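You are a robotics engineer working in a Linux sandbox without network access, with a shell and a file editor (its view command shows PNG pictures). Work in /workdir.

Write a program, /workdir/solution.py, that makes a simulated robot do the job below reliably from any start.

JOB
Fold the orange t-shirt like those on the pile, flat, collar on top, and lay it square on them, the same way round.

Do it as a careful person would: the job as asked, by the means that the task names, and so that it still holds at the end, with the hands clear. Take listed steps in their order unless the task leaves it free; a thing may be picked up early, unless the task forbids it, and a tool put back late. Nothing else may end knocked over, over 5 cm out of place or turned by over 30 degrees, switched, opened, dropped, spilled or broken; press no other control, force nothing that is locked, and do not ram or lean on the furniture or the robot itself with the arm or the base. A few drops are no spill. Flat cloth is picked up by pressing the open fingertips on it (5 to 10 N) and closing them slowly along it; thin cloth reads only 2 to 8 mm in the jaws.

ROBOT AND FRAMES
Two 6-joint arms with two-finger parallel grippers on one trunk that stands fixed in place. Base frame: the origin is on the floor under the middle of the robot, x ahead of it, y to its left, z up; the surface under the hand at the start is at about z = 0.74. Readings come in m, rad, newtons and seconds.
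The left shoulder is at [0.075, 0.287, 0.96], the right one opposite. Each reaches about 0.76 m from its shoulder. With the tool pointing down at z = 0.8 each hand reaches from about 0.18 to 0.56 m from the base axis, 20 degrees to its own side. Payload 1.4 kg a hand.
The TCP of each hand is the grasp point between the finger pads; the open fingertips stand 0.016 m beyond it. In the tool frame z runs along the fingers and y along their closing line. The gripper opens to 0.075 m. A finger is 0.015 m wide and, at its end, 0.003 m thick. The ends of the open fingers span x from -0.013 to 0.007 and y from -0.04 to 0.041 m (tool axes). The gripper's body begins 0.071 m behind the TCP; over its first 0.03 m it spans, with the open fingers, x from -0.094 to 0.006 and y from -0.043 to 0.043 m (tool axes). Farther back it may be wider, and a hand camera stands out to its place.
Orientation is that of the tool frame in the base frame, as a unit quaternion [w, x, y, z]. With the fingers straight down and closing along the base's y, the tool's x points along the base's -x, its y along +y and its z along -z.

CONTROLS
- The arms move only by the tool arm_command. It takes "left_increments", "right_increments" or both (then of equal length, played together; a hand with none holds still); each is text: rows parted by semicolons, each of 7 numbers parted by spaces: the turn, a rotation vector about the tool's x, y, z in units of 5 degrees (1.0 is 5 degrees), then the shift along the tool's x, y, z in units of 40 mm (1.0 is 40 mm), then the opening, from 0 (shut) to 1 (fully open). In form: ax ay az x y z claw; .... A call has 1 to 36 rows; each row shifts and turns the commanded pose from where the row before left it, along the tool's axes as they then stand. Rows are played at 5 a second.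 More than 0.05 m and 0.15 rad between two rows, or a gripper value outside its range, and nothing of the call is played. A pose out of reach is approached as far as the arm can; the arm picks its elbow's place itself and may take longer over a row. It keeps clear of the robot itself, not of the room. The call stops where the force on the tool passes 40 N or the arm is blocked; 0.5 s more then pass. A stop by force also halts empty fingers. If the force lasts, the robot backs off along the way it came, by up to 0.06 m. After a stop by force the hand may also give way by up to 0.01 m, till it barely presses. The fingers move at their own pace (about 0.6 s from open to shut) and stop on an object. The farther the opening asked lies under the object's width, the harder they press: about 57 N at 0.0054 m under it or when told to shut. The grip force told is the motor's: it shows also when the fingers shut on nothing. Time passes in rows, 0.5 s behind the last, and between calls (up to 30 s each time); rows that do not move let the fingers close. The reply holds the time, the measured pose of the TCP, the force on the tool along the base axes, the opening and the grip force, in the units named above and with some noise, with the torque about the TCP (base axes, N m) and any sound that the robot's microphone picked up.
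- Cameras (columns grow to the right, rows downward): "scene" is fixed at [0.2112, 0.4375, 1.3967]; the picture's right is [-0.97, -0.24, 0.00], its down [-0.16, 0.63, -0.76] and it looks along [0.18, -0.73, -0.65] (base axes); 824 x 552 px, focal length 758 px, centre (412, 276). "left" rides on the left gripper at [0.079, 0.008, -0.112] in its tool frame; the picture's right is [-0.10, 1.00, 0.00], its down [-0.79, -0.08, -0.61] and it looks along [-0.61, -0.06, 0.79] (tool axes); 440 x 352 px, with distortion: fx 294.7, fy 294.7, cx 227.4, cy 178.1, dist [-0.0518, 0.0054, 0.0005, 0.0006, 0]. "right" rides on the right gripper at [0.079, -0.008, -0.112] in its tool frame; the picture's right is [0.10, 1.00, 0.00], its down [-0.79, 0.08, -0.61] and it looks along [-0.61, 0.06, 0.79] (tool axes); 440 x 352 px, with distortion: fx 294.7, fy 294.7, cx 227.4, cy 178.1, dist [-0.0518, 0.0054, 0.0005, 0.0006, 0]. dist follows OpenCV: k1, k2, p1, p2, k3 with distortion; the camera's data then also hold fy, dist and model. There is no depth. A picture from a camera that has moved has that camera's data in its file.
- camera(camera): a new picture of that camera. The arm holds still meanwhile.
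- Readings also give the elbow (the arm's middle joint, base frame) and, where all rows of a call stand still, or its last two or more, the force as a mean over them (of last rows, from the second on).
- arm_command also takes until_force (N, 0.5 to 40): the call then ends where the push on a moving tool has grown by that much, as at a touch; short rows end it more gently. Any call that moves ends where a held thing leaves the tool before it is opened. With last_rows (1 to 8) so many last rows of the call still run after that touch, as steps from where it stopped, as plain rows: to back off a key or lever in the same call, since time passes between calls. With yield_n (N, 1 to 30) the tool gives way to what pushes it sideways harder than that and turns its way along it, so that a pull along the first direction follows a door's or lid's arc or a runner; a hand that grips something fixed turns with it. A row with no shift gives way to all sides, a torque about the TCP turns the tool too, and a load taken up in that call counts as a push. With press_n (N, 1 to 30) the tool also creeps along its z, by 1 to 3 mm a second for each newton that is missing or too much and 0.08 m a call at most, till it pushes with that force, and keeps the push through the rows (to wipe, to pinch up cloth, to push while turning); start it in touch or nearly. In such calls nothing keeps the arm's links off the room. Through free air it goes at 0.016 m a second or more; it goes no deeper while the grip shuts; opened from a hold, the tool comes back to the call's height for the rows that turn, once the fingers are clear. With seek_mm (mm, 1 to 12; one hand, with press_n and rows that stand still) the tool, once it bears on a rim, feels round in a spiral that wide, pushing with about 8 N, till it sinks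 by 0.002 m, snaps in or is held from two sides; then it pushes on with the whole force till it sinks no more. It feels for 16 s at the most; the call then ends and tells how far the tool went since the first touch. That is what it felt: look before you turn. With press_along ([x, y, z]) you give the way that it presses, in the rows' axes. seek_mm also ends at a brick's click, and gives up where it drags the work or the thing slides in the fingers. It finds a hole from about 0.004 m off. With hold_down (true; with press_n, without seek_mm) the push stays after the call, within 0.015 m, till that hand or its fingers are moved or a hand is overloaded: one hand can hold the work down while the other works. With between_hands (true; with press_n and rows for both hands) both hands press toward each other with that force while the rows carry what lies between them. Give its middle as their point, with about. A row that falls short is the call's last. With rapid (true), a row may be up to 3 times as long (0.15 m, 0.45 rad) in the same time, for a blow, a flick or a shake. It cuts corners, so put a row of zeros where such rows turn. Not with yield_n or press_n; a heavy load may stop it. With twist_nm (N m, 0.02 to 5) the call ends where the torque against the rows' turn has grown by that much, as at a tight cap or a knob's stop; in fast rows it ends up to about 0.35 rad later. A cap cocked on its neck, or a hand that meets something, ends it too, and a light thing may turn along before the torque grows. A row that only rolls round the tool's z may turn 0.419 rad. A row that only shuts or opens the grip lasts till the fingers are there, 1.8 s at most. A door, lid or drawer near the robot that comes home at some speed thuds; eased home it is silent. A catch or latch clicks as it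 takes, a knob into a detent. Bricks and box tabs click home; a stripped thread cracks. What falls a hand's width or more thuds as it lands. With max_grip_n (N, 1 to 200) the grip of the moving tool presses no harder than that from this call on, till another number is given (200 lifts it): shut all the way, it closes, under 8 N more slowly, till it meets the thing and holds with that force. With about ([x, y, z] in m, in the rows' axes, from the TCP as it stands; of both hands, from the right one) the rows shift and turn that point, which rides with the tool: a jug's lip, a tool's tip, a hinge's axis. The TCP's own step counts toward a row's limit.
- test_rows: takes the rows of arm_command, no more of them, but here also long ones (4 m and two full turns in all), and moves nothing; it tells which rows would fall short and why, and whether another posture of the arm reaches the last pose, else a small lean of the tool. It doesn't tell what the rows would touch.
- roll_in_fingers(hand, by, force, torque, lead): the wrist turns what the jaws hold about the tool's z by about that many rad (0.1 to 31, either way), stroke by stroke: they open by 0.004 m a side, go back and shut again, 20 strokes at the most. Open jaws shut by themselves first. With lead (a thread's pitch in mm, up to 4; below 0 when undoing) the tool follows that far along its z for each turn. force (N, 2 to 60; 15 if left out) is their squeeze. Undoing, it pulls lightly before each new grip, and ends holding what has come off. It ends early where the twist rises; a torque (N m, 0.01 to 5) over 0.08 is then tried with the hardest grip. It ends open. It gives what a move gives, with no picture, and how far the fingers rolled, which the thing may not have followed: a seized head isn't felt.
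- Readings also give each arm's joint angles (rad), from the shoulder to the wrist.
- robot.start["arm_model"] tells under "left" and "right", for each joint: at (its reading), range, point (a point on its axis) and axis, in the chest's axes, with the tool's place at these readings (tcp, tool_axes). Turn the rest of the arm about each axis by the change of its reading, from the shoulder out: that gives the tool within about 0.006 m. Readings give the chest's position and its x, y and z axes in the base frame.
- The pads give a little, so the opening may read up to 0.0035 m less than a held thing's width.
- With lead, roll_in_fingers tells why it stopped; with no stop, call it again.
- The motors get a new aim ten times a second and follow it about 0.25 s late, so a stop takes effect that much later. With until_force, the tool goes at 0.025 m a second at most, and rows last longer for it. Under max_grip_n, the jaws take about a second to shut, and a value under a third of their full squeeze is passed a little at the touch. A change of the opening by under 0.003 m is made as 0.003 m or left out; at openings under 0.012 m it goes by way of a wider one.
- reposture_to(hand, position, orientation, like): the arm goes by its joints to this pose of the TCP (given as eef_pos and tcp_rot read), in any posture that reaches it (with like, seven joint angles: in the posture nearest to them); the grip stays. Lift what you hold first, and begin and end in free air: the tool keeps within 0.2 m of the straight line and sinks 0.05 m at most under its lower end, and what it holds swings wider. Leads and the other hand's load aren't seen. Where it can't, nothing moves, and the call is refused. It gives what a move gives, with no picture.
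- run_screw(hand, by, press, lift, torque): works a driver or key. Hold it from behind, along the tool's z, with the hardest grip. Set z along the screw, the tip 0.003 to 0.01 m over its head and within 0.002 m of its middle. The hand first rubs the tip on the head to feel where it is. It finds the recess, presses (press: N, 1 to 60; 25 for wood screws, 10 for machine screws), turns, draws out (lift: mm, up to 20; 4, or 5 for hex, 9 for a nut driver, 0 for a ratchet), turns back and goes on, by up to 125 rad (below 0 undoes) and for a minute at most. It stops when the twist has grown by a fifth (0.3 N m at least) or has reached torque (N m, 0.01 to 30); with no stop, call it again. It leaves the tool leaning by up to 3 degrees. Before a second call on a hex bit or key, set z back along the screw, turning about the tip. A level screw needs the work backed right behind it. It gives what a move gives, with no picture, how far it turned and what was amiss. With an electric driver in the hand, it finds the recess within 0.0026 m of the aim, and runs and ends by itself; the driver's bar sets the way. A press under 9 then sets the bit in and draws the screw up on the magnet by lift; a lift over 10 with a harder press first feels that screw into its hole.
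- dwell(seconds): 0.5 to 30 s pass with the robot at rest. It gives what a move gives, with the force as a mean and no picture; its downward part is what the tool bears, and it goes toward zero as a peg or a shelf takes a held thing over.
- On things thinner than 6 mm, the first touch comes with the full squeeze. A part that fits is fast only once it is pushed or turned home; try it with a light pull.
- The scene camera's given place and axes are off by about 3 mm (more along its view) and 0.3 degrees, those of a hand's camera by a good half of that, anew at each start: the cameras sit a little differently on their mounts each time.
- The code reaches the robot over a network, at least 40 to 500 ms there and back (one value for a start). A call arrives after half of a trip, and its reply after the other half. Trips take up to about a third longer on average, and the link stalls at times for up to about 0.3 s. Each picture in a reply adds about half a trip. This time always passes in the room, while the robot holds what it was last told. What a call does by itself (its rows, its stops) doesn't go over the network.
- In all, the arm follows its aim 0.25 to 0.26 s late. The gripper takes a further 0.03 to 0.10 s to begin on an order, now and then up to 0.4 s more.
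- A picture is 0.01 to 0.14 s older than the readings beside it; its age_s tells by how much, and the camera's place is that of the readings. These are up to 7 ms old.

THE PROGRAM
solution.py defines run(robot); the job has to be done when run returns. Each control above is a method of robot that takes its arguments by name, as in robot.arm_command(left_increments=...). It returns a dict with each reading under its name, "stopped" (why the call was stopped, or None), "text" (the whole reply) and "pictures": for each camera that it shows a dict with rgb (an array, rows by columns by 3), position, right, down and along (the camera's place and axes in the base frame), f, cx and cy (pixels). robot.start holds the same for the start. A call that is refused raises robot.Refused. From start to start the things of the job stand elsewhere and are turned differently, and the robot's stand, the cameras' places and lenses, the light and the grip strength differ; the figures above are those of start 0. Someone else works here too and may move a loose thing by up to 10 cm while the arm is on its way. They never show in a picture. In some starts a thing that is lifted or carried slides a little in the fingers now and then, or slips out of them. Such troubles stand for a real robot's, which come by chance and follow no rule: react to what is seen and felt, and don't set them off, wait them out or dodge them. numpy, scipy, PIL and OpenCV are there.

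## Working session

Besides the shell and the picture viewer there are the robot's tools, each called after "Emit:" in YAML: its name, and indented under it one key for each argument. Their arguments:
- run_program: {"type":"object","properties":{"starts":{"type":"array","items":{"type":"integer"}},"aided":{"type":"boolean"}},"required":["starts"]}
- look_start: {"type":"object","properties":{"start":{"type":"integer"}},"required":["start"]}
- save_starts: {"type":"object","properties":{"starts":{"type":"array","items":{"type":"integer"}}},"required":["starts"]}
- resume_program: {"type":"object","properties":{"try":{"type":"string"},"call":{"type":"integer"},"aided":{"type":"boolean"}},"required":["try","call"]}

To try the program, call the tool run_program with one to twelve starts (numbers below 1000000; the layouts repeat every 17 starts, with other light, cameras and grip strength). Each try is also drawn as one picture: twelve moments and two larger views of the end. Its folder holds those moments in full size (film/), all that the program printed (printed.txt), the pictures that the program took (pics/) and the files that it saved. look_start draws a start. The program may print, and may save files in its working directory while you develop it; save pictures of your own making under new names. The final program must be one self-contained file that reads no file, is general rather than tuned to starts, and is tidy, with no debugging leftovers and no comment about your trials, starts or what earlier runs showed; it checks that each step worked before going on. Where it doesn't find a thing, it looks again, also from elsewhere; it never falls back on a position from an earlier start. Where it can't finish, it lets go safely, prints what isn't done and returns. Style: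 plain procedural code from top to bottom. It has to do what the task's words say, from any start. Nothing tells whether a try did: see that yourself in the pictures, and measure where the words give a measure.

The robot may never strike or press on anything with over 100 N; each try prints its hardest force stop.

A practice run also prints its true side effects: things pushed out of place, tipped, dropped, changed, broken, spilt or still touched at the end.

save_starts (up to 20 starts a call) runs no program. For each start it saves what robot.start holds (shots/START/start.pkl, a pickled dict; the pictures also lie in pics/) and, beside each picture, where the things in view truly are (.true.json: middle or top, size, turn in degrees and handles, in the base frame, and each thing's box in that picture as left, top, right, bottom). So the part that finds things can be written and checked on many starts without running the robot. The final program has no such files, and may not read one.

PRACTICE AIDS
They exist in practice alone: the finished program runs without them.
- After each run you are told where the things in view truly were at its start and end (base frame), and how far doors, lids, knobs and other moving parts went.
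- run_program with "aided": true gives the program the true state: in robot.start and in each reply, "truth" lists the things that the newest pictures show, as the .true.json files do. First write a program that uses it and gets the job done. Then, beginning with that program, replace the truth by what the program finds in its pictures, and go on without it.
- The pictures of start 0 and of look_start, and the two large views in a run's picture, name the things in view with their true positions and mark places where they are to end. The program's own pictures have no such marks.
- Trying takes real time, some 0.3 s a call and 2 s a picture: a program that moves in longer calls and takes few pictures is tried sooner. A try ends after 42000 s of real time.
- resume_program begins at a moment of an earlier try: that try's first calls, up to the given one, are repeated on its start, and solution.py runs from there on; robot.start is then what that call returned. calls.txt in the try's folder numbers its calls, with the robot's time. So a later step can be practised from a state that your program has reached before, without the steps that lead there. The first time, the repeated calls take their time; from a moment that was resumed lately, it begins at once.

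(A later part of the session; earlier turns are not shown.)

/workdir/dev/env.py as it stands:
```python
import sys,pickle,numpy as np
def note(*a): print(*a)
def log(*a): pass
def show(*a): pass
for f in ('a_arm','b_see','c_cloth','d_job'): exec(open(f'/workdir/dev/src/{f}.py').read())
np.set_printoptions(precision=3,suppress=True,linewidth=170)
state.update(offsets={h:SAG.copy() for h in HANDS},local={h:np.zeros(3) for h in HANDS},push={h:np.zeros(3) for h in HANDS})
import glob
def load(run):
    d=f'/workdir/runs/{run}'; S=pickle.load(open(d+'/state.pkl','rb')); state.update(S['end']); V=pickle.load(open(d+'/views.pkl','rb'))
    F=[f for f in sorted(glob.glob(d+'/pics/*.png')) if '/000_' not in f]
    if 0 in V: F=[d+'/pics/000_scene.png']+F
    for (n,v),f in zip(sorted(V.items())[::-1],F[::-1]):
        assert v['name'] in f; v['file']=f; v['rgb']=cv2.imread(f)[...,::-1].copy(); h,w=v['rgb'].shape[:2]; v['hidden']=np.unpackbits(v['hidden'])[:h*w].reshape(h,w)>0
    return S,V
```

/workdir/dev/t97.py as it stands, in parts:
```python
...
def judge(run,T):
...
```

View /tmp/f.png

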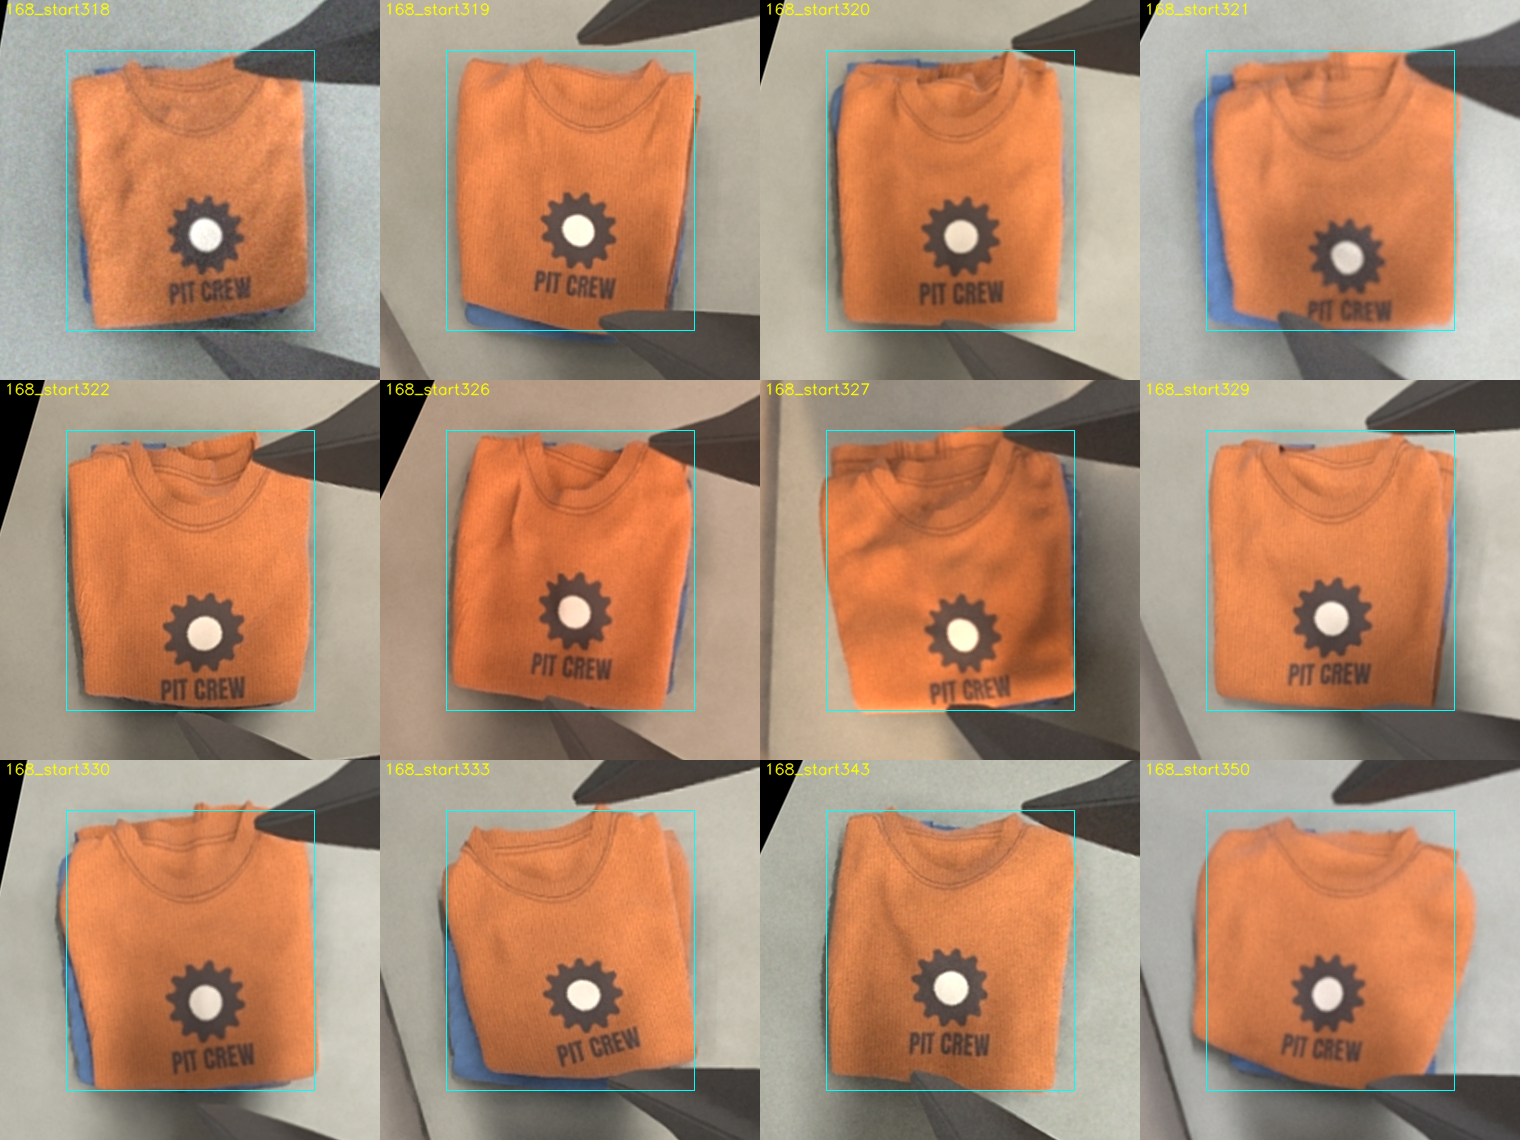

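Emit:
run_program:
  starts: [323,324,325,328,331,332]

```text
start 323: the program ran to its end; ended at 324 s after 148 calls; force stops 0; side effects: none; picture: runs/169_start323/film.png
truly, at the start (base frame, m): orange t-shirt middle [0.457, -0.049, 0.742], its own corners (two of the hem, then the upper outer ends) [[0.19, -0.221, 0.742], [0.205, 0.144, 0.742], [0.594, 0.221, 0.743], [0.573, -0.328, 0.743]], the middle of its top edge [0.681, -0.057, 0.742], 100% lying open; folded blue t-shirt middle [0.383, 0.349, 0.771], turned -95.0 degrees; folded grey t-shirt middle [0.383, 0.346, 0.75], turned -96.0 degrees
truly, at the end (base frame, m): orange t-shirt middle [0.379, 0.352, 0.795], its own corners (two of the hem, then the upper outer ends) [[0.481, 0.35, 0.795], [0.479, 0.341, 0.791], [0.442, 0.395, 0.799], [0.394, 0.314, 0.79]], the middle of its top edge [0.472, 0.335, 0.796], 24% lying open; folded blue t-shirt middle [0.383, 0.354, 0.771], turned -94.0 degrees; folded grey t-shirt middle [0.383, 0.346, 0.75], turned -96.0 degrees
The t-shirt lies folded on the pile.

start 324: the program ran to its end; ended at 274 s after 137 calls; force stops 0; side effects: none; picture: runs/169_start324/film.png
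truly, at the start (base frame, m): orange t-shirt middle [0.442, -0.038, 0.742], its own corners (two of the hem, then the upper outer ends) [[0.187, -0.227, 0.742], [0.178, 0.138, 0.742], [0.562, 0.24, 0.743], [0.576, -0.309, 0.743]], the middle of its top edge [0.666, -0.032, 0.742], 100% lying open; folded blue t-shirt middle [0.422, 0.395, 0.771], turned -94.0 degrees; folded grey t-shirt middle [0.422, 0.392, 0.75], turned -96.0 degrees
truly, at the end (base frame, m): orange t-shirt middle [0.422, 0.402, 0.794], its own corners (two of the hem, then the upper outer ends) [[0.53, 0.403, 0.797], [0.533, 0.394, 0.796], [0.474, 0.457, 0.795], [0.437, 0.363, 0.79]], the middle of its top edge [0.527, 0.388, 0.795], 23% lying open; folded blue t-shirt middle [0.424, 0.4, 0.771], turned -96.0 degrees; folded grey t-shirt middle [0.422, 0.392, 0.75], turned -96.0 degrees
The t-shirt lies folded on the pile.

start 325: the program ran to its end; ended at 278 s after 131 calls; force stops 0; side effects: none; picture: runs/169_start325/film.png
truly, at the start (base frame, m): orange t-shirt middle [0.436, -0.041, 0.742], its own corners (two of the hem, then the upper outer ends) [[0.176, -0.223, 0.742], [0.177, 0.142, 0.743], [0.563, 0.233, 0.743], [0.562, -0.316, 0.743]], the middle of its top edge [0.66, -0.042, 0.742], 100% lying open; folded blue t-shirt middle [0.388, 0.411, 0.771], turned -61.0 degrees; folded grey t-shirt middle [0.388, 0.412, 0.75], turned -63.0 degrees
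truly, at the end (base frame, m): orange t-shirt middle [0.374, 0.413, 0.794], its own corners (two of the hem, then the upper outer ends) [[0.462, 0.479, 0.796], [0.47, 0.465, 0.791], [0.39, 0.491, 0.798], [0.403, 0.379, 0.79]], the middle of its top edge [0.477, 0.462, 0.792], 24% lying open; folded blue t-shirt middle [0.381, 0.42, 0.771], turned -62.0 degrees
The t-shirt lies folded on the pile.

start 328: the program ran to its end; ended at 271 s after 132 calls; force stops 0; side effects: none; picture: runs/169_start328/film.png
truly, at the start (base frame, m): orange t-shirt middle [0.437, -0.114, 0.742], its own corners (two of the hem, then the upper outer ends) [[0.185, -0.307, 0.742], [0.17, 0.058, 0.742], [0.552, 0.166, 0.743], [0.575, -0.383, 0.743]], the middle of its top edge [0.661, -0.105, 0.742], 100% lying open; folded blue t-shirt middle [0.362, 0.375, 0.771], turned -90.0 degrees; folded grey t-shirt middle [0.362, 0.376, 0.75], turned -92.0 degrees
truly, at the end (base frame, m): orange t-shirt middle [0.366, 0.379, 0.795], its own corners (two of the hem, then the upper outer ends) [[0.479, 0.381, 0.793], [0.471, 0.377, 0.792], [0.416, 0.436, 0.805], [0.351, 0.351, 0.801]], the middle of its top edge [0.479, 0.362, 0.793], 24% lying open; folded blue t-shirt middle [0.364, 0.382, 0.771], turned -91.0 degrees; folded grey t-shirt middle [0.363, 0.377, 0.75], turned -92.0 degrees
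The t-shirt lies folded on the pile.

start 331: the program ran to its end; ended at 303 s after 135 calls; force stops 0; side effects: none; picture: runs/169_start331/film.png
truly, at the start (base frame, m): orange t-shirt middle [0.452, -0.016, 0.742], its own corners (two of the hem, then the upper outer ends) [[0.175, -0.171, 0.742], [0.212, 0.192, 0.742], [0.606, 0.244, 0.742], [0.55, -0.302, 0.742]], the middle of its top edge [0.675, -0.039, 0.742], 100% lying open; folded blue t-shirt middle [0.303, 0.45, 0.771], turned -76.0 degrees; folded grey t-shirt middle [0.306, 0.458, 0.75], turned -77.0 degrees
truly, at the end (base frame, m): orange t-shirt middle [0.304, 0.463, 0.792], its own corners (two of the hem, then the upper outer ends) [[0.404, 0.511, 0.79], [0.42, 0.488, 0.791], [0.319, 0.53, 0.795], [0.341, 0.429, 0.79]], the middle of its top edge [0.391, 0.485, 0.791], 26% lying open; folded blue t-shirt middle [0.303, 0.464, 0.771], turned -77.0 degrees; folded grey t-shirt middle [0.306, 0.46, 0.75], turned -77.0 degrees
The t-shirt lies folded on the pile.

start 332: the program ran to its end; ended at 312 s after 158 calls; force stops 0; side effects: none; picture: runs/169_start332/film.png
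truly, at the start (base frame, m): orange t-shirt middle [0.447, -0.016, 0.742], its own corners (two of the hem, then the upper outer ends) [[0.176, -0.181, 0.742], [0.2, 0.183, 0.742], [0.591, 0.25, 0.743], [0.556, -0.298, 0.743]], the middle of its top edge [0.67, -0.03, 0.742], 100% lying open; folded blue t-shirt middle [0.503, 0.432, 0.771], turned -68.0 degrees; folded grey t-shirt middle [0.504, 0.435, 0.75], turned -70.0 degrees
truly, at the end (base frame, m): orange t-shirt middle [0.492, 0.436, 0.793], its own corners (two of the hem, then the upper outer ends) [[0.584, 0.508, 0.791], [0.601, 0.473, 0.797], [0.527, 0.494, 0.794], [0.434, 0.438, 0.794]], the middle of its top edge [0.595, 0.48, 0.797], 26% lying open; folded blue t-shirt middle [0.5, 0.439, 0.771], turned -68.0 degrees; folded grey t-shirt middle [0.503, 0.436, 0.75], turned -70.0 degrees
Trying again: the left hand has no hold of the shirt.
The t-shirt lies folded on the pile.
```

```bash
cd /workdir/dev; timeout 90 python3 fin2.py /tmp/f.png 380 '169*'
```

```text
(no output)
```

View /tmp/f.png

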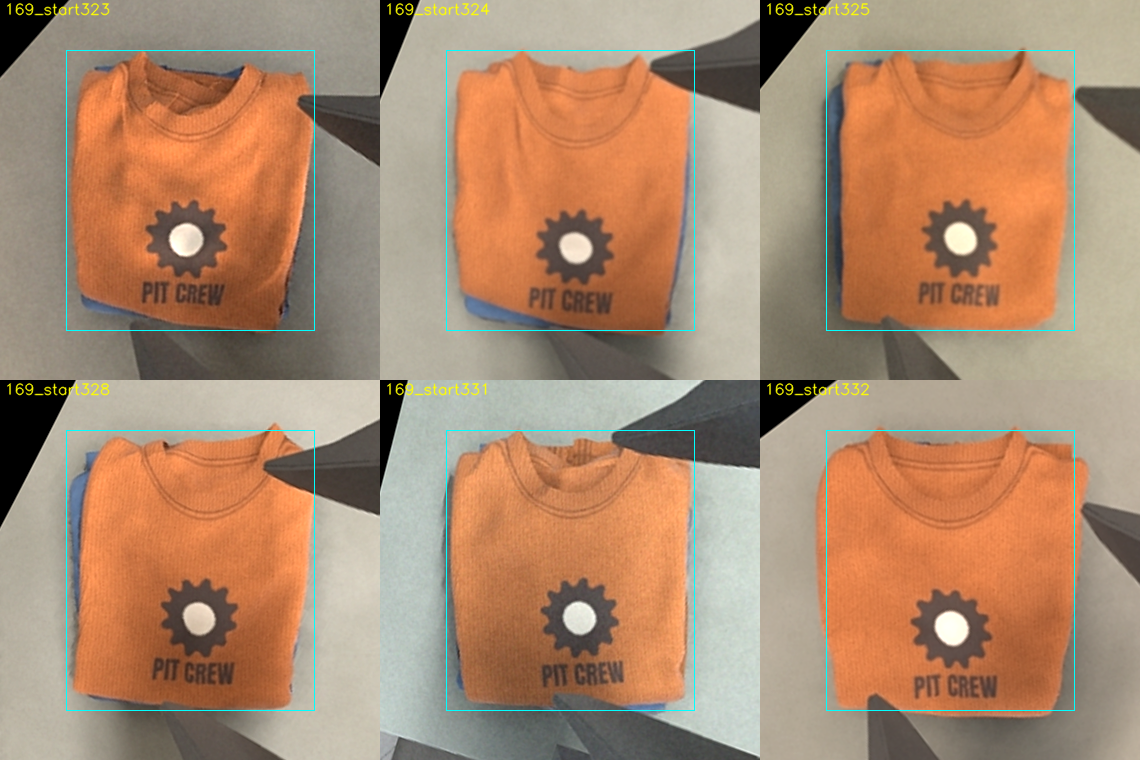

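```bash
cd /workdir/dev; cmp ../solution.py old/final_168.py && echo same; cat > /tmp/j.py <<'E'
import t97
t97.judge(169,{323:((.383,.354,-94),(.383,.346,-96)),324:((.424,.4,-96),(.422,.392,-96)),325:((.381,.42,-62),(.388,.413,-63)),328:((.364,.382,-91),(.363,.377,-92)),331:((.303,.464,-77),(.306,.46,-77)),332:((.5,.439,-68),(.503,.436,-70))})
E
PYTHONPATH=.:$PYTHONPATH timeout 70 python3 /tmp/j.py
```

```text
same
323 edges(fold,right,top,left) vs blue [-4 -5  5 -4] vs grey [-2  5  3  4] size diff [9 1]
324 edges(fold,right,top,left) vs blue [3 8 7 1] vs grey [ 3 17  8  9] size diff [ 4 -7]
325 edges(fold,right,top,left) vs blue [ -3  -1   3 -13] vs grey [-6  9  1 -3] size diff [  6 -12]
328 edges(fold,right,top,left) vs blue [  3  -4  14 -12] vs grey [ 4  3 16 -9] size diff [11 -8]
331 edges(fold,right,top,left) vs blue [  0 -16   1 -10] vs grey [ -2 -11  -1  -5] size diff [1 6]
332 edges(fold,right,top,left) vs blue [-3 -9  4  6] vs grey [-5 -2  4 11] size diff [ 7 15]
```

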